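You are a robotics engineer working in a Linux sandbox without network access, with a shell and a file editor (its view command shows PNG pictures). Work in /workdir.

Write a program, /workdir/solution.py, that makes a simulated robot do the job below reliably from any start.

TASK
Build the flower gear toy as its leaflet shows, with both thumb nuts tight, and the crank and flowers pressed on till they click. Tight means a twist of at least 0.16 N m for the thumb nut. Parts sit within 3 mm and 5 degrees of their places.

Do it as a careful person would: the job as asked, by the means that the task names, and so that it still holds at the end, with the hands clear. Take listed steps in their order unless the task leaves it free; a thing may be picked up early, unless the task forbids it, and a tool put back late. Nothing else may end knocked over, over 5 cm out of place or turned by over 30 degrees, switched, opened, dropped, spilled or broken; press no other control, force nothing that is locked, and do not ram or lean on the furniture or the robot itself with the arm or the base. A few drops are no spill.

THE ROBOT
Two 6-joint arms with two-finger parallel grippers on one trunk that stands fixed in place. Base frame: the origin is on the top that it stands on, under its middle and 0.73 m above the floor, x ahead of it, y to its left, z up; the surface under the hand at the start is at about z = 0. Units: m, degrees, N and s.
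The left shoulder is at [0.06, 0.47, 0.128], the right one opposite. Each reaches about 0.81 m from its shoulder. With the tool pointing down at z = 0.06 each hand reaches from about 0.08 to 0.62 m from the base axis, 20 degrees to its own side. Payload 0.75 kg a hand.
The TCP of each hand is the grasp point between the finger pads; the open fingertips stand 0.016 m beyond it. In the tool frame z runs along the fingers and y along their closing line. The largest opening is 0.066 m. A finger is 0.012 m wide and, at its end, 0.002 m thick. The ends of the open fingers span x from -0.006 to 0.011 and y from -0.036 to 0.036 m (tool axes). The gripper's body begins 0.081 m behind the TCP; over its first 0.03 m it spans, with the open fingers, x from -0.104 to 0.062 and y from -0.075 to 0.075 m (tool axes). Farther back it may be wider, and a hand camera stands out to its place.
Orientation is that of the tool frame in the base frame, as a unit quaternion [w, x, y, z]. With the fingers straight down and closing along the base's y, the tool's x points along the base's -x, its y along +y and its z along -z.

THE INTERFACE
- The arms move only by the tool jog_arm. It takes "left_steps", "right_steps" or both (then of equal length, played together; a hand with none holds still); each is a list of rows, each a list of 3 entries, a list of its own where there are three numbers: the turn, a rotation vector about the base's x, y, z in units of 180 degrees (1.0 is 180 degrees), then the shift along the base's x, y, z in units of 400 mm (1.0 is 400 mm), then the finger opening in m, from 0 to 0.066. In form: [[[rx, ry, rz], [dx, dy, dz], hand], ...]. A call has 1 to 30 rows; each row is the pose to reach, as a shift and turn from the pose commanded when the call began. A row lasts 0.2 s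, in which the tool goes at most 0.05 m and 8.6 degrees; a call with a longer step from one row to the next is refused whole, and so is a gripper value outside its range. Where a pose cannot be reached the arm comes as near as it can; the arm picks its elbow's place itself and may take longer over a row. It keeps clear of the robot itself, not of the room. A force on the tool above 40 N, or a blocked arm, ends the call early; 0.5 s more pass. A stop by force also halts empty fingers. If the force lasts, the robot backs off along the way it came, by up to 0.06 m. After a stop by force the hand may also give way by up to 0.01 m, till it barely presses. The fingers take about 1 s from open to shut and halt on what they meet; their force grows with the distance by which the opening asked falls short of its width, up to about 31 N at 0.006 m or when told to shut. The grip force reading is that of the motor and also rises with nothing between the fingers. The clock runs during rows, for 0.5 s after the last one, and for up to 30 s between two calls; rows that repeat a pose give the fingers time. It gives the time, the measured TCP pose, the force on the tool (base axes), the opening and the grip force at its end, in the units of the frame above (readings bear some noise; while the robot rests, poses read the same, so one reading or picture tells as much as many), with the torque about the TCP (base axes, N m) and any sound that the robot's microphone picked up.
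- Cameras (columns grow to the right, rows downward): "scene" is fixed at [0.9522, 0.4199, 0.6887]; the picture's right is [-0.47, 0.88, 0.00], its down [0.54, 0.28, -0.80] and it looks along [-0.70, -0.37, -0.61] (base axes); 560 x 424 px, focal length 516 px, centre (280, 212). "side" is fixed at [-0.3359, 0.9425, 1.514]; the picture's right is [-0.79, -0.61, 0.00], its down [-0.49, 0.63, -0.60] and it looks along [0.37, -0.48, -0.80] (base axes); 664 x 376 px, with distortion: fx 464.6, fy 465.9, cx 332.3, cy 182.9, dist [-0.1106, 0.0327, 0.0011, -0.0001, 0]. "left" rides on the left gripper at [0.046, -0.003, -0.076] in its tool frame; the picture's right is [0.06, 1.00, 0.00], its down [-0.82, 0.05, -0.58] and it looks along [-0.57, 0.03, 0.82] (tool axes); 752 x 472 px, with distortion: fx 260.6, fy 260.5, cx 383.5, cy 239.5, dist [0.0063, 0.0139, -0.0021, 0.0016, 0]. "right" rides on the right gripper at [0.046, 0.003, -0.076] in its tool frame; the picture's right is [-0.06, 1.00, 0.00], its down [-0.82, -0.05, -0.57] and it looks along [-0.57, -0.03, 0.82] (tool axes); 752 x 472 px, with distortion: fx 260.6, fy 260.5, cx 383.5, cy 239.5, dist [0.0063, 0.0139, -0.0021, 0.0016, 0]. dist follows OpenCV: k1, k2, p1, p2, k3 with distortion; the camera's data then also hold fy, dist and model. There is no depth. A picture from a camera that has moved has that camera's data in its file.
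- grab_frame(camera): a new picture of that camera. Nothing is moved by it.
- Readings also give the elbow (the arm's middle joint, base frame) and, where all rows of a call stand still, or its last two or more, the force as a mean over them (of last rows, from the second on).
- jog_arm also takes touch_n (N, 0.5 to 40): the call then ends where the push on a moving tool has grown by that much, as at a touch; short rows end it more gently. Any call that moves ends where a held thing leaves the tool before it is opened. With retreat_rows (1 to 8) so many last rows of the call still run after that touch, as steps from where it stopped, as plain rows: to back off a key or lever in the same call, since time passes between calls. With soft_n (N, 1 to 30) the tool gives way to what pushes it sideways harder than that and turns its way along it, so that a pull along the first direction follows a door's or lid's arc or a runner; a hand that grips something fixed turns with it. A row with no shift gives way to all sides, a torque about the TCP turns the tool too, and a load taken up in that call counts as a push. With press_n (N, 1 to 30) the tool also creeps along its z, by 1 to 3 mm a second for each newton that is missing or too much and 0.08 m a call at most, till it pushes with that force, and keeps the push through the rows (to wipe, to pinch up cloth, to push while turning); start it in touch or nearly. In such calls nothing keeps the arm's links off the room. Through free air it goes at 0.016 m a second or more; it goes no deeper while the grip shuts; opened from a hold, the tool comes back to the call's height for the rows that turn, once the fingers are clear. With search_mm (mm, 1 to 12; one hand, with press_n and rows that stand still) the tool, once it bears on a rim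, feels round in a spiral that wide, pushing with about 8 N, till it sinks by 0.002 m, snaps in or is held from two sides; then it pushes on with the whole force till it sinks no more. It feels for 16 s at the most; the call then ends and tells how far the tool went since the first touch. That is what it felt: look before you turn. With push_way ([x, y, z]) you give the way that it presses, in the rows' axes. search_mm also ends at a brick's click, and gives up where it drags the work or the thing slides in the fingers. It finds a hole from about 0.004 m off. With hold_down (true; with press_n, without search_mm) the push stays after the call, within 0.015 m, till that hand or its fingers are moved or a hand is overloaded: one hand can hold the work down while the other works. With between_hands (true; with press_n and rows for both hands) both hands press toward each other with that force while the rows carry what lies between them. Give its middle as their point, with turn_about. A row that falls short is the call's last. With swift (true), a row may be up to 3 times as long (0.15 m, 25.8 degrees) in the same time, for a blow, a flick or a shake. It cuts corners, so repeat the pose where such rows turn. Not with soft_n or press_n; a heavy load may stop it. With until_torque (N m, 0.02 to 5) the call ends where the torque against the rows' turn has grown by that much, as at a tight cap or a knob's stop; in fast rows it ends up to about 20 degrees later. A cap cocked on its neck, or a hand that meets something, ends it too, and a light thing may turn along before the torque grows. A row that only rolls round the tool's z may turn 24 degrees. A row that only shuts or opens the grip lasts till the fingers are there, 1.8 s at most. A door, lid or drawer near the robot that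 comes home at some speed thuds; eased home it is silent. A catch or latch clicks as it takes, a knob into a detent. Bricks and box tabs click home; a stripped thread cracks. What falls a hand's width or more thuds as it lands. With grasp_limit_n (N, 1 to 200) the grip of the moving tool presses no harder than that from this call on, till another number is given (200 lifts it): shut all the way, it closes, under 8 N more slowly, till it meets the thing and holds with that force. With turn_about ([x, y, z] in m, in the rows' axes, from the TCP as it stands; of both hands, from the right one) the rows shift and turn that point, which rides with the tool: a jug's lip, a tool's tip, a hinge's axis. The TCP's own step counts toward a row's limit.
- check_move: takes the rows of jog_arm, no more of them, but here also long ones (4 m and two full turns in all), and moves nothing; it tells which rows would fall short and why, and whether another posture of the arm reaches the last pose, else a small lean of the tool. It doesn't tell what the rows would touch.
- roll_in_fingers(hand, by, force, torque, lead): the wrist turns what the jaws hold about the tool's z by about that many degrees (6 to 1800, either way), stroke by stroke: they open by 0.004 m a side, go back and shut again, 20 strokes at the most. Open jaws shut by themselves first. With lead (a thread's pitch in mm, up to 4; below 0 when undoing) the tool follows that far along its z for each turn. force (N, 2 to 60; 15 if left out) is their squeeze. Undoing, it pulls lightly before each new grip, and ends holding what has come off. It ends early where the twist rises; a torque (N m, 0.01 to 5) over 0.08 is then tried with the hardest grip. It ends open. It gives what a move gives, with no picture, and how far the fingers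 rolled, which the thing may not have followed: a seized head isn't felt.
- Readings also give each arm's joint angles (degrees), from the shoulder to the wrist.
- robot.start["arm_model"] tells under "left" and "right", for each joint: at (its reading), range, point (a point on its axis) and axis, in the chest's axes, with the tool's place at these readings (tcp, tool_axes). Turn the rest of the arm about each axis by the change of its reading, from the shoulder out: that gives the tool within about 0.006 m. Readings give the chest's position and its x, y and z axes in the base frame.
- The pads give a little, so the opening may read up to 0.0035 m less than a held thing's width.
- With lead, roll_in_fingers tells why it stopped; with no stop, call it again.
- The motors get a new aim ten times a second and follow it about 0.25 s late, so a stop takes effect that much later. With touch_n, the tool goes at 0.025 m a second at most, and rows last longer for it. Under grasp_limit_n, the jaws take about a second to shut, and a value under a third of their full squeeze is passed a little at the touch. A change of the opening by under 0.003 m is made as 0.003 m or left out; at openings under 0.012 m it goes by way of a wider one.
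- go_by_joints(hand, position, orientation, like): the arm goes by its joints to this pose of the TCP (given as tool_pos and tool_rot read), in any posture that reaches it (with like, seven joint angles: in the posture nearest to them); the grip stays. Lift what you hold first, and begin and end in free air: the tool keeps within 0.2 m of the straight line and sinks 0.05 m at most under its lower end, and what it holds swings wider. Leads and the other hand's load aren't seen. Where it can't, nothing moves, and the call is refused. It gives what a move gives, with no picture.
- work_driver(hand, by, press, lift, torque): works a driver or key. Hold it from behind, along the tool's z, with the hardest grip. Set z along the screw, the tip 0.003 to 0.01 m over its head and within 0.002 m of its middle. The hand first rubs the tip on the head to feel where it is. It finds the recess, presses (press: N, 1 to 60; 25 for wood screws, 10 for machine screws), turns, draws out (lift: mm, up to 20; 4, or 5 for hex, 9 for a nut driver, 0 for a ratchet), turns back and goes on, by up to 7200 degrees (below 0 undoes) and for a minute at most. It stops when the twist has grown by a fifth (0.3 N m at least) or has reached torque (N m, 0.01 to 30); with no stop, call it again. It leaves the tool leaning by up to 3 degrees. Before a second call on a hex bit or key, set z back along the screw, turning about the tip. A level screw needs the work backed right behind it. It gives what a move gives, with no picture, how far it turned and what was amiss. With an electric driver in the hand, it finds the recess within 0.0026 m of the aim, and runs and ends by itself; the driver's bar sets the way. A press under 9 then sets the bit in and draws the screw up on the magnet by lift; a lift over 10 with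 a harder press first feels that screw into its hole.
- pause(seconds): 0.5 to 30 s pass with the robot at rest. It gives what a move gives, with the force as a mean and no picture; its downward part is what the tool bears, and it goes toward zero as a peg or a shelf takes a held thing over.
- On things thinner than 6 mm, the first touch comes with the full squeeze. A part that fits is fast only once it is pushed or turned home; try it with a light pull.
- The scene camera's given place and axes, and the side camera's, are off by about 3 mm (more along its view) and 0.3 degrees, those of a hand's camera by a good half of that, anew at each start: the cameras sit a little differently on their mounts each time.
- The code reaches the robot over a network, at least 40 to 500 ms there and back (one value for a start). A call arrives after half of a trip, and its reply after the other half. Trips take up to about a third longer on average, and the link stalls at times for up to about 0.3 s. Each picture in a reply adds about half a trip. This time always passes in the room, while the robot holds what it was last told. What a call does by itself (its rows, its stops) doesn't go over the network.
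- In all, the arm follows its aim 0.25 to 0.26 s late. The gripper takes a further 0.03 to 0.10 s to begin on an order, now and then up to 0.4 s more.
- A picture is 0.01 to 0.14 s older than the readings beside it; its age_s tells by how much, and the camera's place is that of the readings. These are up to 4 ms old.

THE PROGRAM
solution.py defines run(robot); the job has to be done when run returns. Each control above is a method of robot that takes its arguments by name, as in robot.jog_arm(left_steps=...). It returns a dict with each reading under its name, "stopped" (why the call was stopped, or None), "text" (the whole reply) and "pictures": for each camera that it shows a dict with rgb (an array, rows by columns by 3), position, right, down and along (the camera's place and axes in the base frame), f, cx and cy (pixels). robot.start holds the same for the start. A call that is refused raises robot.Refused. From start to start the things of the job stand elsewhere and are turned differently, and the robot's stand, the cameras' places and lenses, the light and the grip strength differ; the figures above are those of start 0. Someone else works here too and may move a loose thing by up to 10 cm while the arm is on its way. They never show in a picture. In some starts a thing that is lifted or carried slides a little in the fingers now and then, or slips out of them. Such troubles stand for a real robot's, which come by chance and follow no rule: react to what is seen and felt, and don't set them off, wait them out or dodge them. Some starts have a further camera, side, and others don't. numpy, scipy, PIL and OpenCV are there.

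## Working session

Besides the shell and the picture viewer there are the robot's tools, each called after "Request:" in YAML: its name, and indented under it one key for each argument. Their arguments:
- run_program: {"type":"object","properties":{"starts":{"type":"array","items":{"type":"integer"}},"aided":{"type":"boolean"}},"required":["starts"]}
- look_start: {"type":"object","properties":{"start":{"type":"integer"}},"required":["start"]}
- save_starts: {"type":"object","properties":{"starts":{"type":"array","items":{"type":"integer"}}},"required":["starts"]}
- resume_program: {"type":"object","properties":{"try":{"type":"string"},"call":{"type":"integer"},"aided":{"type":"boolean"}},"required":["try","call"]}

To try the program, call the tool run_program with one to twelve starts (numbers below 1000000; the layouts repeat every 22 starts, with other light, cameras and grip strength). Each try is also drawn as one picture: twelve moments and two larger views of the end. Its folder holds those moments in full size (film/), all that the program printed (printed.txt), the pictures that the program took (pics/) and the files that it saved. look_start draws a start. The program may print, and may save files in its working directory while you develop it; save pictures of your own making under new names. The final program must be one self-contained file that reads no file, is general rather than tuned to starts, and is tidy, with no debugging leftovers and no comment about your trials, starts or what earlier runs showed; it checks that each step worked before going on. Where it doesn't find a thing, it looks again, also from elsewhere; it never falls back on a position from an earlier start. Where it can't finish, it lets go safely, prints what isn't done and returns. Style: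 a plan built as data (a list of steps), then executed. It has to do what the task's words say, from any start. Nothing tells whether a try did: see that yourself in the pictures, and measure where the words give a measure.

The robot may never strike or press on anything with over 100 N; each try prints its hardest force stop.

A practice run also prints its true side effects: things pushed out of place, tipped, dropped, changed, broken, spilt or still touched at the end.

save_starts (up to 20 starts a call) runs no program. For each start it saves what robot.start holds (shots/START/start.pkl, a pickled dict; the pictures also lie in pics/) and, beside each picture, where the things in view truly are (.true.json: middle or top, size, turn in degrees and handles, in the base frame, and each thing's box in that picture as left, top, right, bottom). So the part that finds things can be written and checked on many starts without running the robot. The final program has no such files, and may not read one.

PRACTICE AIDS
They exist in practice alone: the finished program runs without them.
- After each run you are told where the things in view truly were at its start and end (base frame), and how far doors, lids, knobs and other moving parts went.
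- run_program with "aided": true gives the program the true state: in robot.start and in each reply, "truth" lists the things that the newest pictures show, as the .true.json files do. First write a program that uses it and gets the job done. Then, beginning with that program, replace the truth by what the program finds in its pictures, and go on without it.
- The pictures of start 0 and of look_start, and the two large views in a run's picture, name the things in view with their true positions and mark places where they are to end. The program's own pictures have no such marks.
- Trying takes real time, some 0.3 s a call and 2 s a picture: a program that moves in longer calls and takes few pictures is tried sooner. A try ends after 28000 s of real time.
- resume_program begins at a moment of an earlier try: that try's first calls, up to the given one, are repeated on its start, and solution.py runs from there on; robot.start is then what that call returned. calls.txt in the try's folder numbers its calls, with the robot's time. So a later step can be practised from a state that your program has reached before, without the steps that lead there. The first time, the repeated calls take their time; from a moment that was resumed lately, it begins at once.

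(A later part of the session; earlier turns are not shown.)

```bash
cd /workdir; cat src/j_crew.py src/i_plan.py
```

```text
from i_plan import *


# ---------------------------------------------------------------- both hands: looking over the table

# Places (x, y on the hand's own side, z), yaws and pitches of the tool.
SETTLING_LOOKS = [((290, 60, 190), 0, 0), ((270, 20, 130), -50, 10), ((280, 60, 110), 30, -10), ((240, 120, 120), -100, 0)]
OVERVIEW = [((360, 150, 190), 0, 15), ((280, 200, 190), 0, 0), ((170, 130, 190), 0, 0), ((170, 330, 190), 0, 0),
            ((280, 330, 190), 0, 0), ((370, 330, 190), 0, 0), ((300, 450, 190), 0, 0)]
FIXTURE_REGIONS = {"base": (285, 0), "strip": (397, 0), "gear board": (310, 300), "flower board": (310, -345)}
SURE, PLAUSIBLE = 0.48, 0.33


class Scouts:
    def __init__(self, robot):
        self.robot, self.bench = robot, Bench()
        self.survey, self.parts = self.bench.survey, self.bench.parts
        self.hands = {side: Hand(robot, side, self.bench) for side in SIDE}
        self.busy, self.faults = "left", (Trouble, robot.Refused, ValueError, cv2.error)

    def use(self, side):
        """This side's hand, with the other one out of its way."""
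        for other in self.hands.values():
            if other.hand != side:
                self.park(other)
        self.busy = side
        return self.hands[side]

    def park(self, hand):
        if length(twist_between(hand.tool, parked(hand.hand))[:3]) > 30:
            hand.travel(parked(hand.hand))

    def seek_fixture(self, view, name, near, span, yaws):
        """Seeks a fixture in a picture. Where the find does not fit, all stays as it was."""
        kept = self.survey.state.copy(), self.survey.cover.copy(), set(self.survey.known)
        self.survey.search(view, name, near, span, yaws)
        view.fits = self.survey.locate(view, sorted(self.survey.known), self.bench.covered(view))
        log("found", name, view.fits.get(name), self.survey.state[self.survey.slots[name]])  #dbg
        if not view.fits.get(name):
            self.survey.state, self.survey.cover, self.survey.known = kept

    def look_from(self, hand, place, yaw, pitch):
        """One picture of the table from above. Fixtures that are not yet known, or have been moved, are sought in it."""
        side = SIDE[hand.hand]
        hand.travel(pose(np.multiply(place, (1, side, 1)), hanging(side * yaw * DEG, pitch * DEG)), OPEN)
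        view = hand.look()
        for name, near in FIXTURE_REGIONS.items():
            known = name in self.survey.known
            frame = self.survey.frame(name) if known else flat_pose(*near, -90 * DEG)
            shown = view.shows(placed(frame, FIXTURES[name].points)).mean()
            wanted = not view.fits.get(name) and (known or not self.bench.seen_parts())
            if wanted and shown > (0.4 if name in ("base", "strip") else 0.7) and abs(view.eye[1] - frame[1, 3]) < 160:
                span, swing = (110, 30) if known else (70, 14)
                self.seek_fixture(view, name, frame[:2, 3], span, yaw_of(frame) + np.arange(-swing, swing + 1, 2) * DEG)
        view.pin = self.survey.pinned(view.pose)
        white = table_white(view, self.survey)
        if white is not None:
            self.bench.whites[hand.hand].append(white)
        return view

    def look_round(self, side):
        """Pictures of one side of the table; of the base alone if the hand holds something."""
        hand = self.use(side)
        return [self.look_from(hand, *station) for station in SETTLING_LOOKS[:1] + ([] if hand.held else OVERVIEW)]

    def survey_table(self):
        """Finds the arms' errors, the fixtures, the leaflet and every part."""
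        for hand in self.hands.values():
            hand.reset_aim()
        views = []
        for side in SIDE:
            hand = self.use(side)
            hand.travel(pose((290, 60 * SIDE[side], 110), hanging(0)))
            for opening in (20.0, OPEN):
                hand.squeeze(opening)
                self.survey.seat_camera(Arm.look(hand))
            views += [self.look_from(hand, *station) for station in SETTLING_LOOKS + OVERVIEW]
        if set(FIXTURES) - self.survey.known:
            raise Trouble("not found: " + ", ".join(set(FIXTURES) - self.survey.known))
        for view in views:
            local, anchor = view.pin
            view.pose = self.survey.frame(anchor) @ local if anchor else local
        for colour, place in zip(HOLES, AXLE_STORE):
            self.parts[f"{colour} axle"].put(pose(place), "gear board")
        self.parts["sign"].put(pose(SIGN_STORE), "flower board")
        self.parts["strip"].put(pose(REST_TOP * Z), "strip")
        self.bench.others["rest"] = (REST, self.survey.frame("strip"))
        self.bench.others["leaflet"] = (LEAFLET, find_leaflet(views, self.bench.solids()[:3] + [(STRIP.bulk, self.parts["strip"].frame)]))
        self.find_parts(views)
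        nuts = [self.parts[f"{side} nut"] for side in POSTS]
        if all(nut.local is not None for nut in nuts) and nuts[0].middle[1] < nuts[1].middle[1]:
            for nut, frame in zip(nuts, (nuts[1].frame, nuts[0].frame)):
                nut.leave(frame)

    def close_views(self, spot, count=3, yaws=np.arange(0, 360, 20) * DEG):
        """Pictures of a spot from nearby, from sides as far apart as the arm and the room allow."""
        side = "left" if spot[1] > 0 else "right"
        hand, tools = self.use(self.busy if abs(spot[1]) < 100 else side), []
        for yaw in yaws:
            eye = spot + 150 * (np.cos(30 * DEG) * Z - np.sin(30 * DEG) * heading(yaw))
            axes = hanging(yaw, 15 * DEG)
            tools.append(pose(eye - axes @ CAMERA_SEAT[hand.hand][:3, 3], axes))
        costs = ease(hand.hand, self.survey.offsets(hand.hand), np.array(tools), 0)
        costs[[clearance(placed(tool, hand_points(OPEN)), self.bench.solids()) < 12 for tool in tools]] = np.inf
        chosen = []
        while len(chosen) < count and np.isfinite(costs.min()):
            chosen.append(np.argmin(costs))
            costs = costs + 8 * np.maximum(1 - np.abs(wrapped(yaws - yaws[chosen[-1]])) / (110 * DEG), 0)
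        views = []
        for index in sorted(chosen, key=lambda k: hand.joints_for(tools[k])[5]):
            hand.travel(tools[index], OPEN)
            views.append(hand.look())
        return views

    def inspect(self, part, guesses, *details):
        """The part's pose by close pictures, starting from each of these guesses, and how well they agree with it."""
        views, screens = self.close_views(part.middle, 2, *details), self.bench.near(part.middle, 50, part)
        frames = [refine(part.kind.shape, best_spin(part.kind, part.frame @ guess, views, screens), views, 5, screens)
                  for guess in guesses]
        return max(((frame, agreement(part.kind.shape, frame, views, screens)) for frame in frames), key=lambda result: result[1])

    def missing(self, tint):
        return [part for part in self.parts.values() if part.tint == tint and part.local is None]

    def find_at(self, parts, views, spot):
        """Puts down the one of these parts that lies at a spot, if one does. Closer pictures are added to the views."""
        worth, part, frame = self.bench.identify(parts, views, spot)
        if worth < SURE:
            views += self.close_views(spot)
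            worth, part, frame = self.bench.identify(parts, views, spot)
        if worth < SURE:
            worth, part, frame = self.bench.identify(parts, views, spot, thorough=True)
        log("spot", spot, "%.2f" % worth, part and part.name, frame is not None and (placed(frame, part.kind.shape.middle), round(angle_between(frame[:3, 2], Z) / DEG)))  #dbg
        if worth > PLAUSIBLE:
            part.leave(frame)

    def find_parts(self, views):
        """Seeks every coloured part whose place is not known."""
        for tint in TINTS:
            tried = [placed(self.survey.frame("base"), (u, AXLE_LINE, 30)) for u in POSTS.values()]
            while self.missing(tint) and len(tried) < 8:
                leaflet, stand = self.bench.others["leaflet"]
                spots = [spot for spot in coloured_spots(views, self.bench.masks(views, tint), (70, 570), (-610, 610))
                         if all(length((spot - other)[:2]) > 20 for other in tried)
                         and not (leaflet.depths(placed(inverse(stand), spot - np.outer((-6, 25, 60, 100), X))) > 0).any()]
                if not spots:
                    break
                tried.append(spots[0])
                self.find_at(self.missing(tint), views, spots[0])

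    def find(self, part):
        """Seeks a part that is not where it was, on the whole table."""
        views = []
        for side in sorted(SIDE, key=lambda side: side != self.busy):
            views += self.look_round(side)
            self.find_parts(views)
            if part.local is not None:
                return
        raise Trouble(f"the {part.name} was not found")
from h_bench import *


# ---------------------------------------------------------------- choosing grips, and places to change them

Grip = namedtuple("Grip", "tool hold cost")
Leg = namedtuple("Leg", "hand grip start end opening last")
PITCHES = np.r_[np.arange(-170, 181, 10), 45, -45, 135, -135] * DEG
STEEPEST, BACK_OFF, HOVER = 57 * DEG, 30.0, 45.0
SPARE_PLACES = ((165, 0), (150, 190), (150, -190), (310, 290), (310, -320))


def spins(count):
    return np.array([flat_pose(0, 0, k * 2 * np.pi / count) for k in range(count)])


def backed(tool, distance=BACK_OFF):
    return shifted(tool, -distance * tool[:3, 2])


def grips_of(kind, known={}):
    """The poses of the tool, in the part's frame, at which only the pads touch the part."""
    if id(kind) not in known:
        known[id(kind)] = []
        for rank, hold in enumerate(kind.holds):
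            points = hand_points(hold.width + 2)
            for line in hold.lines if hold.width < OPEN - 5 else ():
                for pitch in PITCHES:
                    axes = hanging(line - np.pi / 2, pitch)
                    tool = pose(hold.centre - axes @ (hold.across, 0, PAD[2] - hold.reach), axes)
                    if all(kind.shape.depths(placed(backed(tool, back), points)).max() < -0.3 for back in (0, 8, 16)):
                        known[id(kind)].append(Grip(tool, hold, 0.5 * rank))
    return known[id(kind)]


def ease(hand, offsets, tools, leaning):
    """A cost for each of many poses of the tool: for its lean, joints near their ends and a stretched elbow; infinite out of reach."""
    tilts = np.arccos(np.clip(-tools[..., 2, 2], -1, 1))
    costs, fair = np.full(tilts.shape, np.inf), (tilts < STEEPEST) & (np.abs(tools[..., 2, 1]) < 0.6)
    there = tools[fair]
    before, above = there.copy(), there.copy()
    before[:, :3, 3] -= BACK_OFF * there[:, :3, 2]
    above[:, 2, 3] += HOVER
    joints = backward(hand, np.array([there, before, above])) - offsets
    spare = margins(joints).min(0) / DEG
    cost = (np.square(np.maximum(16 - spare, 0) / 12).sum(1) + 0.15 * joints[0, :, 5] ** 2 + 3 * there[:, 2, 1] ** 2
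            + leaning * (tilts[fair] / (30 * DEG)) ** 2 + np.square(np.maximum(50 - joints[..., 2].min(0) / DEG, 0) / 14))
    costs[fair] = np.where((spare > 1).all(1) & (joints[..., 2].min(0) > 25 * DEG), cost, np.inf)
    return costs


class Planner:
    """Finds the cheapest chain of carries that brings a part to one of its goal poses."""

    def __init__(self, bench, part, goals=None, fitters=SIDE, leaning=1.0, leg_cost=4.0):
        self.bench, self.part, self.kind, self.leg_cost = bench, part, part.kind, leg_cost
        self.grips, self.solids = grips_of(part.kind), bench.solids(part)
        self.goals, self.fitters, self.leaning = goals, fitters, leaning

    def resting(self, place, axes):
        return pose(np.r_[(place - axes @ self.kind.shape.middle)[:2], place[2] - (self.kind.shape.points @ axes[2]).min()], axes)

    def spare_places(self):
        """Free level places near the handy ones."""
        radius = self.kind.shape.radius + 12
        disc = lifted(np.r_[circle(radius, corners=16), circle(radius * 0.6, corners=12), circle(radius * 0.25, corners=4)], 0)
        shifts = sorted(((x, y, 0) for x in range(-75, 76, 15) for y in range(-105, 106, 15)), key=length)
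        for handy in SPARE_PLACES:
            for place in np.array(shifts, float) + np.r_[handy, 0]:
                place[2] = max(self.bench.floors(place, -radius))
                if place[2] <= BOARD_TOP and clearance(disc + place + 5 * Z, self.solids) > 4.5 and not any(
                        length((part.middle - place)[:2]) < radius + part.kind.shape.radius + 10
                        for part in self.bench.seen_parts(self.part) if part.kind is not STRIP):
                    yield place
                    break

    def stops(self):
        """Ways to lay the part down: the poses to let go at, the poses that it may then be taken from."""
        headings = spins(12)[:, :3, :3]
        for place in self.spare_places():
            if self.kind.steady is not None:
                standing = [self.resting(place, axes) for axes in spins(24)[:, :3, :3]]
                leaning = [self.resting(place, axes @ turn(X * tilt)) for axes in headings
                           for tilt in (self.kind.steady, -self.kind.steady) if tilt]
                yield standing + leaning, standing
            for rest in self.kind.rests:
                for axes in headings:
                    lying = self.resting(place, axes @ turn(X * rest)) @ spins(2 - self.kind.folds % 2)
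                    yield lying, lying

    def table(self, frames, leaning=1.0, hands=SIDE):
        """The costs by pose of the part, hand and grip."""
        tools = np.array(frames)[:, None] @ np.array([grip.tool for grip in self.grips])
        return np.stack([ease(hand, self.bench.survey.offsets(hand), tools, leaning) + (0 if hand in hands else np.inf)
                         for hand in SIDE], 1)

    def poor_sight(self):
        """The costs by goal and grip for fingers that hide the base's ends or, leaning back, the part."""
        axes = self.goals[:, None, :3, :3] @ np.array([grip.tool[:3, :3] for grip in self.grips])
        return 1.5 * (axes[..., 1] @ self.bench.survey.frame("base")[:3, 1]) ** 4 + 4 * np.maximum(axes[..., 2, 0], 0)

    def room(self, hand, tool, width, gaps):
        """The widest opening at which the hand has room at this pose, and a cost for how little that is."""
        _, joints, _ = forward(hand, backward(hand, tool))
        forearm = joints[2] + np.linspace(0, 1, 8)[:, None] * (joints[4] - joints[2])
        if clearance(forearm, self.solids, 50) < 45:
            return width, np.inf
        results = []
        for gap in gaps:
            points = hand_points(min(width + 2 * gap, OPEN))
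            points = np.concatenate([placed(at, points) for at in (tool, backed(tool, 10), backed(tool), shifted(tool, 20 * Z))])
            free = clearance(points, self.solids, 5.0)
            cost = 0.15 * max(4 - free, 0) ** 2 + 2 * max(1.2 - free, 0) ** 2 + 0.3 * (gaps[0] - gap)
            results.append((cost if free > -0.3 else np.inf, min(width + 2 * gap, OPEN)))
            if free >= 3:
                break
        return min(results)[::-1]

    def chain(self, stops, limit=np.inf):
        """The first carry of the cheapest chain by way of these stops."""
        takes = [self.part.frame @ spins(self.kind.folds)] + [taken for _, taken in stops]
        leaves = [left for left, _ in stops] + [self.goals]
        frames = [np.concatenate(group) for group in (takes, leaves)]
        taken_from, left_at = (np.repeat(np.arange(len(group)) + first, [len(poses) for poses in group])
                               for group, first in ((takes, 0), (leaves, 1)))
        costs = [self.table(frames[0]) + [grip.cost for grip in self.grips] + self.leg_cost,
                 np.concatenate([self.table(left) for left in leaves[:-1]] + [self.table(self.goals, self.leaning, self.fitters)])]
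        costs[1][-len(self.goals):] += self.poor_sight()[:, None]
        tools = frames[0][taken_from == 0][:, None] @ np.array([grip.tool for grip in self.grips])
        for tool in self.part.failed:
            alike = (np.abs(tools - tool)[..., :3, :3].max((2, 3)) < 0.3) & (np.abs(tools - tool)[..., :3, 3].max(2) < 8)
            costs[0][taken_from == 0] += 3.0 * alike[:, None]
        openings = {}
        for _ in range(1500):
            picks, places = (np.minimum.reduceat(cost, np.flatnonzero(np.diff(np.r_[-1, stop]))) for cost, stop
                             in zip(costs, (taken_from, left_at)))
            to_go = np.r_[np.full(len(picks), np.inf), 0]
            for _ in range(5):
                to_go[:-1] = (picks + (places + to_go[1:, None, None]).min(0)).min((1, 2))
            if to_go[0] >= limit:
                return None
            onward, stop, steps = places + to_go[1:, None, None], 0, []
            while stop < len(picks):
                hand, grip = np.unravel_index(np.argmin(picks[stop] + onward.min(0)), picks.shape[1:])
                following = 1 + np.argmin(onward[:, hand, grip])
                for end, (stops_of, here) in enumerate(((taken_from, stop), (left_at, following))):
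                    steps.append((end, np.argmin(np.where(stops_of == here, costs[end][:, hand, grip], np.inf)), hand, grip))
                stop = following
            unchecked = [step for step in steps if step not in openings]
            for end, row, hand, grip in unchecked:
                openings[end, row, hand, grip], cost = self.room(list(SIDE)[hand], frames[end][row] @ self.grips[grip].tool,
                                                                 self.grips[grip].hold.width, (4.0, 2.5) if end else (6.5, 4.5, 3.0))
                costs[end][row, hand, grip] += cost
            if not unchecked:
                (_, start, hand, grip), (_, end, _, _) = steps[:2]
                log("  plan %.1f" % to_go[0], len(steps) // 2, "legs, checks", len(openings))  #dbg
                return Leg(list(SIDE)[hand], self.grips[grip], frames[0][start], frames[1][end],
                           (openings[steps[0]], openings[steps[1]]), len(steps) == 2)
        return None

    def way_down(self, hand, grip):
        """Where a hand can lay down what it holds by this grip, and its opening there; None if nowhere."""
        frames = np.array([frame for left, _ in self.stops() for frame in left]).reshape(-1, 4, 4)
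        costs = ease(hand, self.bench.survey.offsets(hand), frames @ grip.tool, 1.0)
        for index in np.argsort(costs)[:np.isfinite(costs).sum()]:
            opening, cost = self.room(hand, frames[index] @ grip.tool, grip.hold.width, (4.0, 2.5))
            if cost < 3:
                return frames[index], opening
        return None

    def first_leg(self):
        return self.chain([], 2 * self.leg_cost) or self.chain(list(self.stops()))
```

```bash
cd /workdir; cat src/h_bench.py src/f_arm.py
```

```text
from g_parts import *


# ---------------------------------------------------------------- what stands on the table

class Trouble(Exception):
    """Something that was tried did not work."""


class Part:
    """A part of the toy. Its pose is kept in the frame of the fixture that it sits in, if any."""

    def __init__(self, survey, name, kind, tint=None):
        self.survey, self.name, self.kind, self.tint = survey, name, kind, tint
        self.anchor = self.local = None
        self.fast, self.failed = False, []

    def put(self, local, anchor=None):
        self.local, self.anchor = local, anchor

    def leave(self, frame):
        self.put(*self.survey.pinned(frame, ("gear board", "flower board")))

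    @property
    def frame(self):
        return self.survey.frame(self.anchor) @ self.local if self.anchor else self.local

    @property
    def middle(self):
        return placed(self.frame, self.kind.shape.middle)


class Bench:
    """The fixtures and parts as last seen."""

    def __init__(self):
        self.survey = Survey()
        kinds = ([(f"{colour} axle", AXLE, None) for colour in HOLES] + [(f"{colour} gear", GEARS[colour], colour) for colour in HOLES]
                 + [(f"{colour} flower", FLOWER, colour) for colour in HOLES if colour != "green"]
                 + [(f"{side} nut", NUT, "yellow") for side in POSTS]
                 + [("crank", CRANK, "green"), ("sign", SIGN, None), ("strip", STRIP, None)])
        self.parts = {name: Part(self.survey, name, kind, tint) for name, kind, tint in kinds}
        self.others = {"robot": (ROBOT_FEET, np.eye(4))}
        self.whites = {hand: [] for hand in SIDE}

    def seen_parts(self, *but):
        return [part for part in self.parts.values() if part.local is not None and part not in but]

    def fixtures(self):
        return [(SCENERY[name], self.survey.frame(name)) for name in sorted(self.survey.known - {"strip"})]

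    def solids(self, *but):
        return self.fixtures() + list(self.others.values()) + [(part.kind.bulk, part.frame) for part in self.seen_parts(*but)]

    def near(self, place, reach, *but):
        return [(shape, frame) for shape, frame in self.solids(*but) if -shape.depths(placed(inverse(frame), [place]))[0] < reach]

    def floors(self, place, reach):
        """The heights of the table and of the flat tops within reach of a place."""
        return [0.0] + [FIXTURES[name].top for name in self.survey.known
                        if (np.abs(placed(inverse(self.survey.frame(name)), place)[:2]) < np.array(FIXTURES[name].size) / 2 + reach).all()]

    def covered(self, view):
        """Where the fingers or the parts hide the fixtures in a picture."""
        hidden = np.zeros_like(view.blind)
        for part in self.seen_parts():
            for corners in part.kind.bulk.corners if part.anchor != "strip" else ():
                view.paint(hidden, placed(part.frame, corners))
        return view.blind | cv2.dilate(hidden, np.ones((7, 7)))

    def masks(self, views, tint, with_glare=False):
        """The patches of this tint that no known part accounts for."""
        masks = []
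        for view in views:
            taken = np.zeros_like(view.blind)
            for part in self.seen_parts():
                for corners in part.kind.bulk.corners if part.tint == tint else ():
                    view.paint(taken, placed(part.frame, corners))
            white = np.median(self.whites[view.hand] or [np.ones(3)], 0)
            masks.append(tinted(view, tint, white, with_glare) & (1 - cv2.dilate(taken, np.ones((3, 3)))))
        return masks

    def identify(self, parts, views, spot, thorough=False):
        """Which of these parts (of one tint) lies at a spot: the merit, the part and its pose."""
        around = spot + lifted(circle(12, corners=4), 0)
        views = sorted((view for view in views if view.shows(around).all()), key=lambda view: length(view.eye - spot))[:4]
        if len(views) < 2:
            return 0.0, None, None
        masks, floors, solids = self.masks(views, parts[0].tint, True), self.floors(spot, 20), self.near(spot, 50)
        kinds = {id(part.kind): part for part in reversed(parts)}
        results = [(*recognise(part.kind, views, masks, spot, floors, solids, thorough), part) for part in kinds.values()]
        worth, frame, part = max(results, key=lambda result: result[0])
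        return worth, part, frame


# ---------------------------------------------------------------- a hand at work

CRUISE = 150.0


def parked(hand):
    return pose((230, 340 * SIDE[hand], 210), hanging(0))


class Hand(Arm):
    def __init__(self, robot, hand, bench):
        super().__init__(robot, hand, bench.survey)
        self.bench = bench
        self.held = self.in_hand = self.leg = self.seat = None

    def take(self, reply):
        super().take(reply)
        self.carry()

    def carry(self):
        if getattr(self, "held", None):
            self.held.put(self.tool @ self.in_hand)

    def look(self, strain=1.0):
        """A picture, placed by the fixtures in it."""
        view = super().look()
        self.survey.advance(view, strain)
        self.survey.hide_fingers(view)
        self.carry()
        blind = self.bench.covered(view)
        view.fits = self.survey.locate(view, sorted(self.survey.known), blind)
        if view.fits.get("base") is False:
            self.survey.doubt("base", 3.0, 1 * DEG)
            view.fits.update(self.survey.locate(view, ["base"], blind))
            log("  base again", view.fits)  #dbg
        self.carry()
        log("  look", self.robot.n - 1, {n[:6]: ok for n, ok in view.fits.items()}, round(getattr(view, "surprise", -1), 1))  #dbg
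        return view

    def line(self, end, step=30.0, start=None):
        """The joints' path along a straight line of the tool, or None where it can't be reached."""
        start = self.tool if start is None else start
        twist = twist_between(start, end)
        count = int(max(length(twist[:3]) / step, length(twist[3:]) / (6 * DEG))) + 1
        path = [self.joints_for(nudged(start, twist * (k + 1) / count)) for k in range(count)]
        return path if all((margins(joints) > -3 * DEG).all() for joints in path) else None

    def slide(self, *stations, step=5.0, grip=None):
        """Goes through these poses in straight lines."""
        lines = [self.line(end, step, start) for start, end in zip((self.tool,) + stations, stations)]
        if not all(lines):
            raise Trouble("a place is out of reach")
        self.move(sum(lines, []), grip)

    def move(self, path, grip=None):
        stopped = self.follow(path, grip)
        if stopped:
            self.reset_aim()
            raise Trouble(f"the {self.hand} arm was stopped: {stopped}")

    def dip(self, end, beyond):
        """Goes down to a pose, and beyond it by the shoulder alone, so that what is met is not scraped sideways."""
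        path = self.line(end, 2.0)
        if not path:
            raise Trouble("a place is out of reach")
        lever = length((end[:3, 3] - shoulder_of(self.hand))[:2])
        self.move(path + [path[-1] + np.eye(6)[1] * depth / lever for depth in np.arange(beyond, 0, -1.7)[::-1]])

    def body(self, width):
        """Points of the hand and of what it holds, in the tool's axes."""
        points = hand_points(width)
        return np.r_[points, placed(self.in_hand, self.held.kind.bulk.points)] if self.held else points

    def overhead(self, tool):
        """The tool's pose as near to the cruising height as its reach allows."""
        inward = unit((shoulder_of(self.hand) - tool[:3, 3]) * [1, 1, 0])
        for rise in np.linspace(max(CRUISE - tool[2, 3], 0), 0, 5):
            for back in np.linspace(0, 0.6 * rise, 4):
                above = shifted(tool, rise * Z + back * inward)
                if (margins(self.joints_for(above)) > 4 * DEG).all():
                    return above
        return tool

    def routes(self, end):
        """Paths of the joints to a pose: straight if that is short, up and across, or by way of a drawn-in posture."""
        twist = twist_between(self.tool, end)
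        if length(twist[:3]) < 130 and length(twist[3:]) < 50 * DEG and self.line(end):
            yield self.line(end)
        above = self.overhead(end)
        up, down = self.line(self.overhead(self.tool)), self.line(end, start=above)
        if up and down:
            first, last, home = up[-1], self.joints_for(above), self.joints_for(parked(self.hand))
            drawn_in = [np.r_[joints[0], home[1:5], joints[5]] for joints in (first, last)]
            for stops in ([last], [drawn_in[0], last], [drawn_in[1], last], drawn_in + [last],
                          [drawn_in[0], np.r_[last[0], home[1:5], first[5]], drawn_in[1], last]):
                yield up + [joints for a, b in zip([first] + stops, stops) for joints in joint_path(self.hand, a, b)] + down

    def travel(self, end, grip=None):
        """Goes to a pose by the first route that is free. The grip changes only in an empty hand."""
        grip = None if self.held else grip
        solids, body = self.bench.solids(self.held), self.body(max(self.width, grip or 0))

        def room(joints):
            return clearance(placed(self.survey.tool(self.hand, joints), body), solids)

        at_ends = min(room(self.joints), clearance(placed(end, body), solids)) - 1
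        for needed in (min(at_ends, 10.0), min(at_ends, 3.0)):
            for path in self.routes(end):
                if all(room(a + share * (b - a)) > needed for a, b in zip([self.joints] + path, path) for share in (0.5, 1)):
                    return self.move(path, grip)
        raise Trouble("there is no free way to a place")

    def squeeze(self, grip, **options):
        self.send([self.aim], grip, **options)

    def study(self, view, part, spreads, reach, about=None):
        """The part's pose by one more picture, from the known one, and how well the picture agrees with it."""
        screens = self.bench.near(part.middle, 50, part)
        prior = belief(part.frame, pose(part.middle) if about is None else about, spreads)
        frame = refine(part.kind.shape, part.frame, [view], reach, screens, prior)
        return frame, agreement(part.kind.shape, frame, [view], screens)
from e_survey import *


# ---------------------------------------------------------------- moving an arm

SAG = np.array([0, -0.15, -0.09, 0, -0.8, 0]) * DEG
STICK, STICK_BY_LOAD = np.array([[0.1, 0.17, 0.42, 0.15, 0.2, 0.2], [0, 0.08, 0, 0, 0, 0]]) * DEG
STIFFNESS = np.array([43.0, 265.0, 380.0, 78.0, 37.0, 10.4]) * 1000
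OPEN = 66.0


def read_pose(reply, hand):
    w, x, y, z = reply[hand + "_tool_rot"]
    return pose(np.array(reply[hand + "_tool_pos"]) * 1000, Rotation.from_quat([x, y, z, w]).as_matrix())


def read_joints(reply, hand):
    """The joint angles, sharpened by the tool's reading."""
    joints = np.delete(reply[hand + "_joint angles"], 2) * DEG
    tool, points, lines = forward(hand, joints)
    trust = 1 / np.r_[[0.08] * 3, [0.04 * DEG] * 3, [0.035 * DEG] * 6]
    rows = np.r_[jacobian(tool[:3, 3], points, lines), np.eye(6)] * trust[:, None]
    return joints + np.linalg.lstsq(rows, np.r_[twist_between(tool, read_pose(reply, hand)), np.zeros(6)] * trust,
                                    rcond=None)[0]


def sag(hand, joints):
    return SAG * gravity_load(*forward(hand, joints))


def sticking(hand, joints):
    return STICK + STICK_BY_LOAD * np.abs(gravity_load(*forward(hand, joints)))


class Arm:
    """One arm. It keeps track of its aim, which leads the soft joints by their sag and their sticking."""

    def __init__(self, robot, hand, survey):
        self.robot, self.hand, self.survey = robot, hand, survey
        self.grip, self.clicked = OPEN, False
        self.take(robot.start)
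        self.aim = self.joints.copy()
        self.seats = []

    def take(self, reply):
        self.reply = reply
        self.joints = read_joints(reply, self.hand)
        self.width = reply[self.hand + "_width"] * 1000
        self.clicked |= any(sound in str(reply.get("heard")) for sound in ("snap", "click"))

    @property
    def tool(self):
        return self.survey.tool(self.hand, self.joints)

    def joints_for(self, tool):
        return self.survey.joints_for(self.hand, tool)

    def send(self, aims, grip=None, swing=8.3, **options):
        """Plays aims (joint angles), one a row. Gives why it was stopped, or None."""
        self.grip = self.grip if grip is None else float(np.clip(grip, 0, OPEN))
        aims = [row for last, aim in zip([self.aim] + aims, aims) for row in joint_path(self.hand, last, aim, 48.0, swing)]
        for first in range(0, len(aims), 30):
            start, part = forward(self.hand, self.aim)[0], aims[first:first + 30]
            twists = [twist_between(start, forward(self.hand, aim)[0]) for aim in part]
            rows = [[list(twist[3:] / np.pi), list(twist[:3] / 400), self.grip / 1000] for twist in twists]
            self.take(self.robot.jog_arm(**{self.hand + "_steps": rows}, **options))
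            self.aim = part[-1]
            if self.reply["stopped"]:
                self.aim = self.joints + sag(self.hand, self.joints)
                return self.reply["stopped"]
        return None

    def reset_aim(self):
        """Sets the aim outright, where a call has left it unknown."""
        self.aim = self.joints + sag(self.hand, self.joints)
        aim = forward(self.hand, self.aim)[0]
        x, y, z, w = Rotation.from_matrix(aim[:3, :3]).as_quat()
        self.take(self.robot.go_by_joints(hand=self.hand, position=list(aim[:3, 3] / 1000), orientation=[w, x, y, z],
                                          like=list(np.insert(self.aim, 2, 0) / DEG)))

    def follow(self, path, grip=None, rest=1, **options):
        """Leads the joints along a path of readings."""
        last, aims = self.joints, []
        lead = self.aim - last - sag(self.hand, last)
        for joints in path:
            most = sticking(self.hand, joints)
            lead, last = np.clip(lead + 3 * (joints - last), -most, most), joints
            aims.append(joints + sag(self.hand, joints) + lead)
        return self.send(aims + aims[-1:] * rest, grip, **options)

    def bearing(self, point, force):
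        """The aim that winds the joints' springs so as to push plumb down on a point. Their friction takes up about 6 N."""
        _, points, lines = forward(self.hand, self.joints + self.survey.offsets(self.hand))
        return self.joints + sag(self.hand, self.joints) - force * jacobian(point, points, lines)[2] / STIFFNESS

    @property
    def rolled(self):
        """The last joint's angle, counted clockwise as seen along the tool."""
        return -SIDE[self.hand] * self.joints[5]

    def roll(self, angle, pace=22.0, **options):
        """Turns the last joint alone to this angle, by pace degrees a row. Gives why it was stopped, or None."""
        return self.send([np.r_[self.aim[:5], -SIDE[self.hand] * angle]], swing=pace, **options)

    def relax(self, grip=None):
        """Lets the joints' springs go slack where the arm stands."""
        self.send([self.joints + sag(self.hand, self.joints)], grip)

    @property
    def twist(self):
        """The torque with which the tool turns clockwise."""
        return float(-self.tool[:3, 2] @ self.reply[self.hand + "_moment"])

    def look(self):
        picture = self.robot.grab_frame(camera=self.hand)["pictures"][self.hand]
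        camera, seat = reported_pose(picture), CAMERA_SEAT[self.hand]
        self.seats.append(twist_between(seat, inverse(read_pose(self.reply, self.hand)) @ camera))
        self.joints = backward(self.hand, camera @ inverse(nudged(seat, np.mean(self.seats, 0))))
        return View(self.hand, picture, self.joints, self.width)


def joint_path(hand, start, end, stride=40.0, swing=7.0):
    """Steps straight through the joints' space, none too long for a row."""
    count = 1
    while True:
        path = [start + (end - start) * k / count for k in range(count + 1)]
        tools = [forward(hand, joints)[0] for joints in path]
        twists = np.array([twist_between(a, b) for a, b in zip(tools, tools[1:])])
        over = max(np.linalg.norm(twists[:, :3], axis=1).max() / stride, np.linalg.norm(twists[:, 3:], axis=1).max() / (swing * DEG))
        if over <= 1:
            return path[1:]
        count = max(count + 1, int(count * over))
```

```bash
cd /workdir; cat src/g_parts.py src/c_things.py
```

```text
from f_arm import *
from scipy import ndimage
from scipy.spatial import ConvexHull


# ---------------------------------------------------------------- finding the parts

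# Bands of hue (from, to) with their least saturation, and whether the colour may burn out to white.
TINTS = {"red": ([(-5, 13, 0.42)], False), "pink": ([(-40, -5, 0.09)], True), "green": ([(90, 150, 0.18)], False),
         "blue": ([(205, 232, 0.3)], False), "yellow": ([(43, 68, 0.22), (37, 62, 0.58)], True)}


def table_white(view, survey):
    """The colour of the bare table, scaled to a green of one; None if too little of it is in view."""
    grid = np.stack(np.meshgrid(np.arange(120, 440, 8.0), np.arange(-520, 520, 8.0), [0.0]), -1).reshape(-1, 3)
    hidden = view.blind.copy()
    for name in survey.known:
        view.paint(hidden, placed(survey.frame(name), SCENERY[name].corners[0] * [1.06, 1.25, 1]))
    grid = grid[view.shows(grid, hidden)]
    if len(grid) < 100:
        return None
    colours = sampled(view.rgb, view.pixels(grid)[None])[0] + 1.0
    return np.median(colours / colours[:, 1:2], 0)


def tinted(view, tint, white, with_glare=False):
    """The mask of the pixels that have this tint."""
    if not view.masks:
        hue, saturation, value = cv2.split(cv2.cvtColor(np.float32(view.rgb / white / 255), cv2.COLOR_RGB2HSV))
        for name, (bands, _) in TINTS.items():
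            mask = np.any([((hue - low) % 360 < high - low) & (saturation > least) for low, high, least in bands], 0)
            mask = (mask & (value > 0.16) & (view.blind == 0)).astype(np.uint8)
            view.masks[name] = cv2.morphologyEx(mask, cv2.MORPH_OPEN, np.ones((2, 2)))
    if with_glare and TINTS[tint][1]:
        return view.masks[tint] | ((view.rgb.min(2) > 205) & (view.blind == 0))
    return view.masks[tint]


def clearance(points, solids, enough=15.0):
    """The least distance of the points from the table and the solids, counted up to enough; below 0 inside."""
    least = min(points[:, 2].min(), enough)
    for shape, frame in solids:
        local, margin = placed(inverse(frame), points), max(least, 0)
        local = local[((local > shape.low - margin) & (local < shape.high + margin)).all(1)]
        if len(local):
            least = min(least, -shape.depths(local).max())
    return float(least)


def part_edges(view, shape, frame, reach, screens=()):
    """Matches the edges of a shape that no screen (shape, frame) hides. Gives the match and the shape's points."""
    points, ways, outer = shape.edges(placed(inverse(frame), view.eye))
    world = placed(frame, points)
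    for other, place in screens:
        if len(world):
            into = inverse(place)
            clear = other.first_hit(placed(into, view.eye), placed(into, world)) > 0.99
            points, ways, outer, world = points[clear], ways[clear], outer[clear], world[clear]
    edges = Edges(view, view.rgb, world, ways @ frame[:3, :3].T, reach, least=5.0)
    edges.outer = outer
    return edges, points


def belief(frame, about, spreads):
    """The information on a frame that may shift and turn by these spreads at another frame, in that one's axes."""
    carry = np.kron(np.eye(2), about[:3, :3].T)
    carry[:3, 3:] = -about[:3, :3].T @ cross_matrix(about[:3, 3] - frame[:3, 3])
    return carry.T @ np.diag(1 / np.square(spreads)) @ carry


def refine(shape, frame, views, reach, screens=(), prior=np.diag([0.01] * 3 + [4.0] * 3)):
    """Fits a shape's edges in the pictures, from a pose near the right one."""
    start = frame
    for reach in shrinking(reach):
        matches = [part_edges(view, shape, frame, reach, screens) for view in views]
        for _ in range(3):
            information, pull = prior.copy(), prior @ twist_between(frame, start)
            for edges, points in matches:
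                gaps, slope, at = edges.misfit(placed(frame, points))
                rows = twist_slope(slope, at, frame[:3, 3])
                weights = np.minimum(edges.strength / 25, 1) * np.where(edges.outer, 1, 0.5)
                weighted = rows.T * robust_weights(gaps, reach / 2.5) * weights[edges.found]
                information += weighted @ rows
                pull += weighted @ gaps
            frame = nudged(frame, np.linalg.solve(information, pull))
    return frame


def support(shape, frame, views, screens=()):
    """How much of a shape's edges the pictures show in their places, and how much they should."""
    matched = total = 0.0
    for view in views:
        edges, _ = part_edges(view, shape, frame, 2, screens)
        weights = np.where(edges.outer, 1, 0.5)
        matched += (weights * edges.found * np.exp(-0.5 * (edges.offsets / 0.6) ** 2) * np.minimum(edges.strength / 15, 1)).sum()
        total += (weights * edges.open).sum()
    return np.array([matched, total])


def agreement(shape, frame, views, screens=()):
    matched, total = support(shape, frame, views, screens)
    return matched / (total + 10)


def tip_shift(view, frame, way):
    """How far along a way the tip of a held axle shows beside its supposed place; 0 if it does not show."""
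    points, ways, outer = AXLE.shape.edges(placed(inverse(frame), view.eye))
    tip, shifts, scores = outer & (ways[:, 2] == 0) & (points[:, 2] < 2), np.arange(-7, 7.1, 0.2), []
    darkness = view.rgb @ np.float32([-1, -0.6, 0])
    for shift in shifts:
        edges = Edges(view, darkness, placed(frame, points[tip]) + shift * way, ways[tip] @ frame[:3, :3].T, 2, least=2.0)
        scores.append((edges.found * np.exp(-0.5 * (edges.offsets / 0.8) ** 2) * np.minimum(edges.strength / 6, 1)).sum())
    best = np.argmax(scores * np.exp(-0.5 * (shifts / 6) ** 2))
    log("  tip", "%.1f %.2f" % (shifts[best], scores[best] / max(tip.sum(), 1)), tip.sum())  #dbg
    return shifts[best] if scores[best] > 0.4 * max(tip.sum(), 5) else 0.0


def coloured_spots(views, masks, xs, ys):
    """Places where the pictures agree on a coloured patch, the best first."""
    grid = np.stack(np.meshgrid(np.arange(*xs, 4.0), np.arange(*ys, 4.0), [10.0, 20.0, 30.0], indexing="ij"), -1)
    hits, seen = np.zeros((2,) + grid.shape[:3])
    for view, mask in zip(views, masks):
        at = view.pixels(grid.reshape(len(grid), -1, 3))
        weight = (200 / np.linalg.norm(grid - view.eye, axis=-1)) ** 2
        hits += weight * sampled(mask, at, cv2.INTER_NEAREST).reshape(weight.shape)
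        seen += weight * (sampled(view.blind, at, cv2.INTER_NEAREST, 1) == 0).reshape(weight.shape)
    votes = ndimage.uniform_filter(hits / (seen + 0.15), (5, 5, 1))
    peaks = (votes == ndimage.maximum_filter(votes, (9, 9, 5))) & (votes > 0.18)
    return list(grid[peaks][np.argsort(-votes[peaks])])


def patch_at(view, mask, spot, radius):
    """The outline (pixels) of the coloured patch at a spot, and which of its corners are its own."""
    sight = turn_onto(Z, unit(spot - view.eye))
    near, core = np.zeros((2,) + mask.shape, np.uint8)
    view.paint(near, spot + lifted(circle(radius + 12), 0) @ sight.T)
    view.paint(core, spot + lifted(circle(0.6 * radius), 0) @ sight.T)
    count, labels = cv2.connectedComponents(mask & near)
    sizes = np.bincount(labels[core > 0], minlength=count + 1)[1:]
    if sizes.max() < 15:
        return np.zeros((0, 2)), np.zeros(0, bool)
    patch = np.isin(labels, 1 + np.flatnonzero(sizes > 0.15 * sizes.max()))
    hull = cv2.convexHull(np.argwhere(patch)[:, ::-1].astype(np.int32))[:, 0]
    return hull, cv2.dilate(view.blind | (1 - near), np.ones((5, 5)))[hull[:, 1], hull[:, 0]] == 0


def tangent_planes(views, masks, spot, radius):
    """Planes through the eyes that touch the coloured patch: outward normals, and distances from the spot."""
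    planes = [np.zeros((0, 4))]
    for view, mask in zip(views, masks):
        hull, own = patch_at(view, mask, spot, radius)
        if len(hull):
            sight, ways = turn_onto(Z, unit(spot - view.eye)), circle(1.0, corners=12)
            rays = view.rays(hull) @ sight
            reach = rays[:, :2] / rays[:, 2:] @ ways.T
            normals = (unit(np.c_[ways, -reach.max(0)]) @ sight.T)[own[reach.argmax(0)]]
            planes.append(np.c_[normals, normals @ (view.eye - spot)])
    return np.concatenate(planes)


def attitudes(count, spins):
    """Turns that point z evenly all round, upright first, each with these spins about z."""
    heights = np.linspace(1, -1, count)
    azimuths = np.arange(count) * np.pi * (3 - np.sqrt(5))
    return Rotation.from_euler("ZYZ", [(azimuth, np.arccos(height), spin - azimuth)
                                       for azimuth, height in zip(azimuths, heights) for spin in spins]).as_matrix()


def coloured_hull(shape):
    points = np.concatenate([corners for corners, white in zip(shape.corners, shape.white) if not white])
    return points[ConvexHull(points).vertices]


def likely_poses(kind, planes, spot, floors, count):
    """Poses of a part that fit the patch's tangent planes and reach down to one of the floors (heights)."""
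    shape, normals = kind.shape, planes[:, :3]
    points = coloured_hull(shape) - shape.middle
    turns = attitudes(240, np.arange(0, 2 * np.pi / kind.folds - 1e-6, 20 * DEG))
    left = planes[:, 3] - np.concatenate([(normals @ some @ points.T).max(2) for some in np.array_split(turns, 12)])
    weights = np.ones_like(left)
    for _ in range(5):
        weighted = normals.T * weights[:, None]
        shifts = np.linalg.solve(weighted @ normals + 0.01 * np.eye(3), weighted @ left[..., None])[..., 0]
        misses = left - shifts @ normals.T
        weights = 1 / (1 + (misses / np.where(misses < 0, 1.0, 2.0)) ** 2)
    lowest = spot[2] + shifts[:, 2] + (turns[:, 2] @ (kind.bulk.points - shape.middle).T).min(1)
    costs = (np.log1p(misses ** 2) * np.where(misses < 0, 0.6, 1)).sum(1)
    costs += 4 * np.log1p(np.abs(lowest[:, None] - floors).min(1) ** 2 / 9)
    poses, best = [], 0
    while len(poses) < count:
        poses.append(pose(spot + shifts[best] - turns[best] @ shape.middle, turns[best]))
        alike = turns[:, :, 2] @ turns[best, :, 2] > np.cos(24 * DEG)
        costs[alike & ((turns[:, :, 0] @ turns[best, :, 0] > 0.7) | (kind.folds > 1))] = np.inf
        best = np.argmin(costs)
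    return poses


def best_spin(kind, frame, views, screens):
    spins = np.arange(6 if kind.folds > 1 else 1) * 2 * np.pi / kind.folds / 6
    return max((frame @ flat_pose(0, 0, spin) for spin in spins), key=lambda spun: agreement(kind.shape, spun, views, screens))


def merit(kind, frame, views, planes, spot, solids):
    """How well a pose explains the pictures: by the edges, by the patch's outline, and by resting on something."""
    misses = planes[:, 3] - ((placed(frame, coloured_hull(kind.shape)) - spot) @ planes[:, :3].T).max(0)
    outline = np.mean(1 / (1 + (misses / np.where(misses < 0, 3.0, 2.0)) ** 2))
    gap = clearance(placed(frame, np.r_[kind.shape.points, kind.shape.edge_points]), solids)
    return agreement(kind.shape, frame, views, solids) * outline ** 0.5 / (1 + (max(abs(gap) - 1.5, 0) / 5) ** 2)


def recognise(kind, views, masks, spot, floors, solids, thorough):
    """The best pose of a part at a spot, with its merit."""
    planes = tangent_planes(views, masks, spot, kind.shape.radius)
    if len(planes) < 10:
        return 0.0, None
    results = []
    for guess in likely_poses(kind, planes, spot, floors, 20 if thorough else 5):
        for reach in (4, 7) if thorough else (4,):
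            frame = refine(kind.shape, best_spin(kind, guess, views[:2], solids), views[:3], reach, solids)
            frame = refine(kind.shape, best_spin(kind, frame, views[:2], solids), views, 3, solids)
            results.append((merit(kind, frame, views, planes, spot, solids), frame))
    worth, frame = max(results, key=lambda result: result[0])
    if kind is NUT:
        twins = frame, refine(NUT.shape, frame @ NUT_FLIP, views, 2, solids)
        frame = max(twins, key=lambda twin: support(NUT.shape, twin, views, solids) @ (1, -0.35))
    return worth, frame


def find_leaflet(views, solids):
    """The leaflet's pose (the middle of its foot, z up its face), by the brightness within its rim."""
    wide, lean = LEAFLET_SIZE[0] / 2, pose(axes=turn(-X * LEAFLET_LEAN))
    foot = np.arange(10 - wide, wide, 20)[:, None] * X
    rising = np.arange(10, 130, 12)[:, None] * lean[:3, 2]
    inner, outer = (np.r_[foot + beside, rising + half * X, rising - half * X]
                    for beside, half in ((4 * lean[:3, 2], wide - 4), (-4 * Y, wide + 4)))
    best = flat_pose(480, 0, -90 * DEG)
    for spans in ((0, 81, 12 * DEG), (210, 3, 0), (12, 6, 2 * DEG)):
        axes = [np.arange(-span, span + step / 2, step) for span, step in zip(spans, (3, 3, 0.5 * DEG))]
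        frames = best @ np.array([flat_pose(*guess) for guess in np.stack(np.meshgrid(*axes), -1).reshape(-1, 3)])
        points = np.r_[inner, outer] @ frames[:, :3, :3].transpose(0, 2, 1) + frames[:, None, :3, 3]
        contrast = np.zeros(len(frames))
        for view in views:
            hidden, at = view.blind.copy(), view.pixels(points)
            for shape, frame in solids:
                view.paint(hidden, placed(frame, shape.corners[0]))
            shown = sampled(cv2.dilate(hidden, np.ones((5, 5))), at, cv2.INTER_NEAREST, 1) == 0
            inside, outside = np.split(np.where(shown, np.log(sampled(view.rgb, at).min(2) + 10.0), np.nan), 2, 1)
            contrast += np.nansum(np.clip(inside - outside, -0.3, 0.3), 1)
        best = frames[np.argmax(contrast)]
    return best @ lean
from b_kin import *


# ---------------------------------------------------------------- the things' sizes (mm)

BASE_SIZE, BASE_TOP, AXLE_LINE = (320.0, 116.0), 24.0, 12.0
HOLES = {"green": -94.2, "red": -42.6, "yellow": 6.0, "blue": 51.6, "pink": 94.2}
POSTS = {"left": -140.0, "right": 140.0}
SLOT, SLOT_DEPTH = oblong(60.6, 4.8, (0, -44)), 14.0
BOARD_SIZE, BOARD_TOP = (240.0, 220.0), 17.0
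STRIP_SIZE, STRIP_THICK, REST_TOP = (310.0, 30.0), 7.0, 14.0
STRIP_HOLES = [circle(7.75, (u, 0)) for u in HOLES.values()] + [circle(4.5, (u, 0)) for u in POSTS.values()]
TEETH = {"green": 14, "red": 20, "yellow": 12, "blue": 18, "pink": 10}
AXLE_LENGTH, AXLE_STORE = 34.0, [(u, -85.0, 6.0) for u in (-80.0, -40.0, 0.0, 40.0, 80.0)]
PEGS, SIGN_STORE = [(-75, 0), (0, 0), (-75, 75), (0, 75), (70, 75)], (60.0, -75.0, 5.0)
POST_TOP, NUT_SEAT, STUD_TOP, THREAD_PITCH, THREAD_LENGTH = 37.0, 44.4, 54.5, 1.25, 7.6
HUB_TOP, SPIGOT_TOP = 49.6, 58.0
LEAFLET_SIZE, LEAFLET_LEAN = (420.0, 297.0), 26 * DEG


def round_bar(radius, bottom, top, centre=(0, 0), corners=32, start=0.0, **more):
    return Prism(circle(radius, centre, corners, start), bottom, top, **more)


def block(long, wide, bottom, top, centre=(0, 0)):
    return Prism(oblong(long, wide, centre), bottom, top)


def gear_shape(teeth):
    pitch = 1.5 * teeth
    flank = np.array([[pitch - 4.2, 2.3], [pitch - 0.2, 2.2], [pitch + 2.55, 1.1]])
    tooth = np.r_[flank * [1, -1], flank[::-1]]
    return Shape([round_bar(pitch - 3.7, 0, 10), round_bar(7, 10, 23.2), round_bar(7, 23.2, 25.6, tapers=(1, 0.66)),
                  round_bar(3.2, 25.6, 33), round_bar(3.2, 33, 34, tapers=(1, 0.76))]
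                 + [Prism(tooth @ turn(Z * k * 2 * np.pi / teeth)[:2, :2].T, 0, 10) for k in range(teeth)],
                 [(circle(3.2), 0, -1)])


def bulk(*prisms):
    """A plain stand-in for a thing, to keep clear of."""
    return Shape(prisms, step=20)


# A hold: the point between the pads, the width there, the closing lines' angles, how far the fingertips pass the point,
# and the point's place along the tool's x.
Hold = namedtuple("Hold", "centre width lines reach across", defaults=(PAD[0],))
# A kind of part: it looks the same after a turn of 1 / folds about its z. It lies still when tilted about its x by
# one of its rests, and it rights itself when let go at a tilt up to steady (None: it cannot stand).
Kind = namedtuple("Kind", "shape bulk folds holds rests steady", defaults=((), None))


def gear_kind(teeth):
    tips = 1.5 * teeth + 2.5
    return Kind(gear_shape(teeth), bulk(round_bar(tips, 0, 10, corners=16), round_bar(7, 10, 25, corners=12), round_bar(3.2, 25, 34, corners=8)),
                teeth, [Hold((0, 0, 17.5), 14.0, (0, np.pi / teeth), 5.0), Hold((0, 0, 5), 2 * tips, (0,), 3.5)],
                (np.pi / 2 + np.arctan2(tips - 3.5, 23.5),), 38 * DEG)


GEARS = {colour: gear_kind(teeth) for colour, teeth in TEETH.items()}
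FLOWER = Kind(Shape([round_bar(7.4, 0, 9.5), round_bar(9, 9.5, 18.7, corners=6), round_bar(6.5, 18.7, 21.3, tapers=(1, 0.84), white=True)]
                    + [round_bar(6, 9.5, 18.7, centre, 20) for centre in circle(10.8, corners=6)], [(circle(3.4), 0, -1)]),
              bulk(round_bar(7.4, 0, 9.5, corners=12), round_bar(17.6, 9.5, 18.7, corners=6), round_bar(6, 18.7, 22, corners=8)), 6,
              [Hold((0, 0, 14.1), 30.5, (30 * DEG,), 5.0), Hold((0, 0, 14.1), 33.4, (0,), 5.0), Hold((0, 0, 3), 14.8, (0, 30 * DEG), 2.0)],
              (90 * DEG, 180 * DEG), 0.0)
CRANK_PRISMS = [round_bar(7.5, 0, 9), round_bar(9.5, 9, 18), block(21.1, 9.6, 11, 18, (10.55, 0)),
                round_bar(5.5, 18, 36, (16.4, 0), white=True)]
CRANK = Kind(Shape(CRANK_PRISMS, [(circle(3.4), 0, -1)]), bulk(*CRANK_PRISMS), 1,
             [Hold((16.4, 0, 27), 11.0, np.arange(12) * 30 * DEG, reach) for reach in (4.0, 2.0, 0.5)]
             + [Hold((0, 0, 13.5), 19.0, (90 * DEG, -90 * DEG), 4.0)],
             (90 * DEG, -90 * DEG))
NUT_PRISMS = [round_bar(7, 0, 3), round_bar(14, 3, 13, corners=12, start=15 * DEG)]
NUT = Kind(Shape(NUT_PRISMS, [(circle(4), 0, -1), (circle(4), 13, 1)]), bulk(*NUT_PRISMS), 12,
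           [Hold((0, 0, 8), 27.0, (0,), 4.0, 0.5), Hold((0, 0, 6), 27.0, (0,), 2.0, 0.5)], (90 * DEG, 180 * DEG), 0.0)
NUT_FLIP = pose((0, 0, 16), turn(X * np.pi))
AXLE = Kind(Shape([round_bar(3, 0, 0.6, tapers=(0.8, 1)), round_bar(3, 0.6, 33.4), round_bar(3, 33.4, 34, tapers=(1, 0.8))], step=0.7),
            bulk(round_bar(3, 0, 34, corners=8)), 24, [Hold((0, 0, 23), 6.0, (0,), 5.0)])
SIGN = Kind(Shape([block(60, 4, 0, 42)]), bulk(block(60, 4, 0, 42)), 1, [Hold((20, 0, 32), 4.0, (90 * DEG, -90 * DEG), 6.0)])
STRIP = Kind(Shape([block(*STRIP_SIZE, 0, STRIP_THICK)], [(hole, STRIP_THICK, 1) for hole in STRIP_HOLES], step=2),
             bulk(block(*STRIP_SIZE, 0, STRIP_THICK)), 1, [Hold((0, 0, 4), 30.0, (90 * DEG, -90 * DEG), 4.0)])

SCENERY = {
    "base": bulk(block(*BASE_SIZE, 0, BASE_TOP), *[round_bar(radius, BASE_TOP, top, (u, AXLE_LINE), 12) for u in POSTS.values()
                                                   for radius, top in ((8, POST_TOP), (4, STUD_TOP))]),
    "gear board": bulk(block(*BOARD_SIZE, 0, BOARD_TOP)),
    "flower board": bulk(block(*BOARD_SIZE, 0, BOARD_TOP), *[round_bar(2.8, BOARD_TOP, 24, peg, 8) for peg in PEGS]),
    "strip": bulk(block(*STRIP_SIZE, REST_TOP, REST_TOP + STRIP_THICK)),
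}
REST = bulk(block(248, 50, 0, 3), *[block(12, 50, 3, REST_TOP, (u, 0)) for u in (-118, 118)])
LEAFLET = bulk(block(LEAFLET_SIZE[0] + 6, 40, -20, LEAFLET_SIZE[1], (0, 17)))
ROBOT_FEET = bulk(round_bar(48, 0, 90, corners=12), round_bar(25, 90, 900, corners=8),
                  *[round_bar(*tier, shoulder_of(hand)[:2], 12) for hand in SIDE for tier in ((112, 0, 12), (75, 12, 88), (62, 88, 160))])
```

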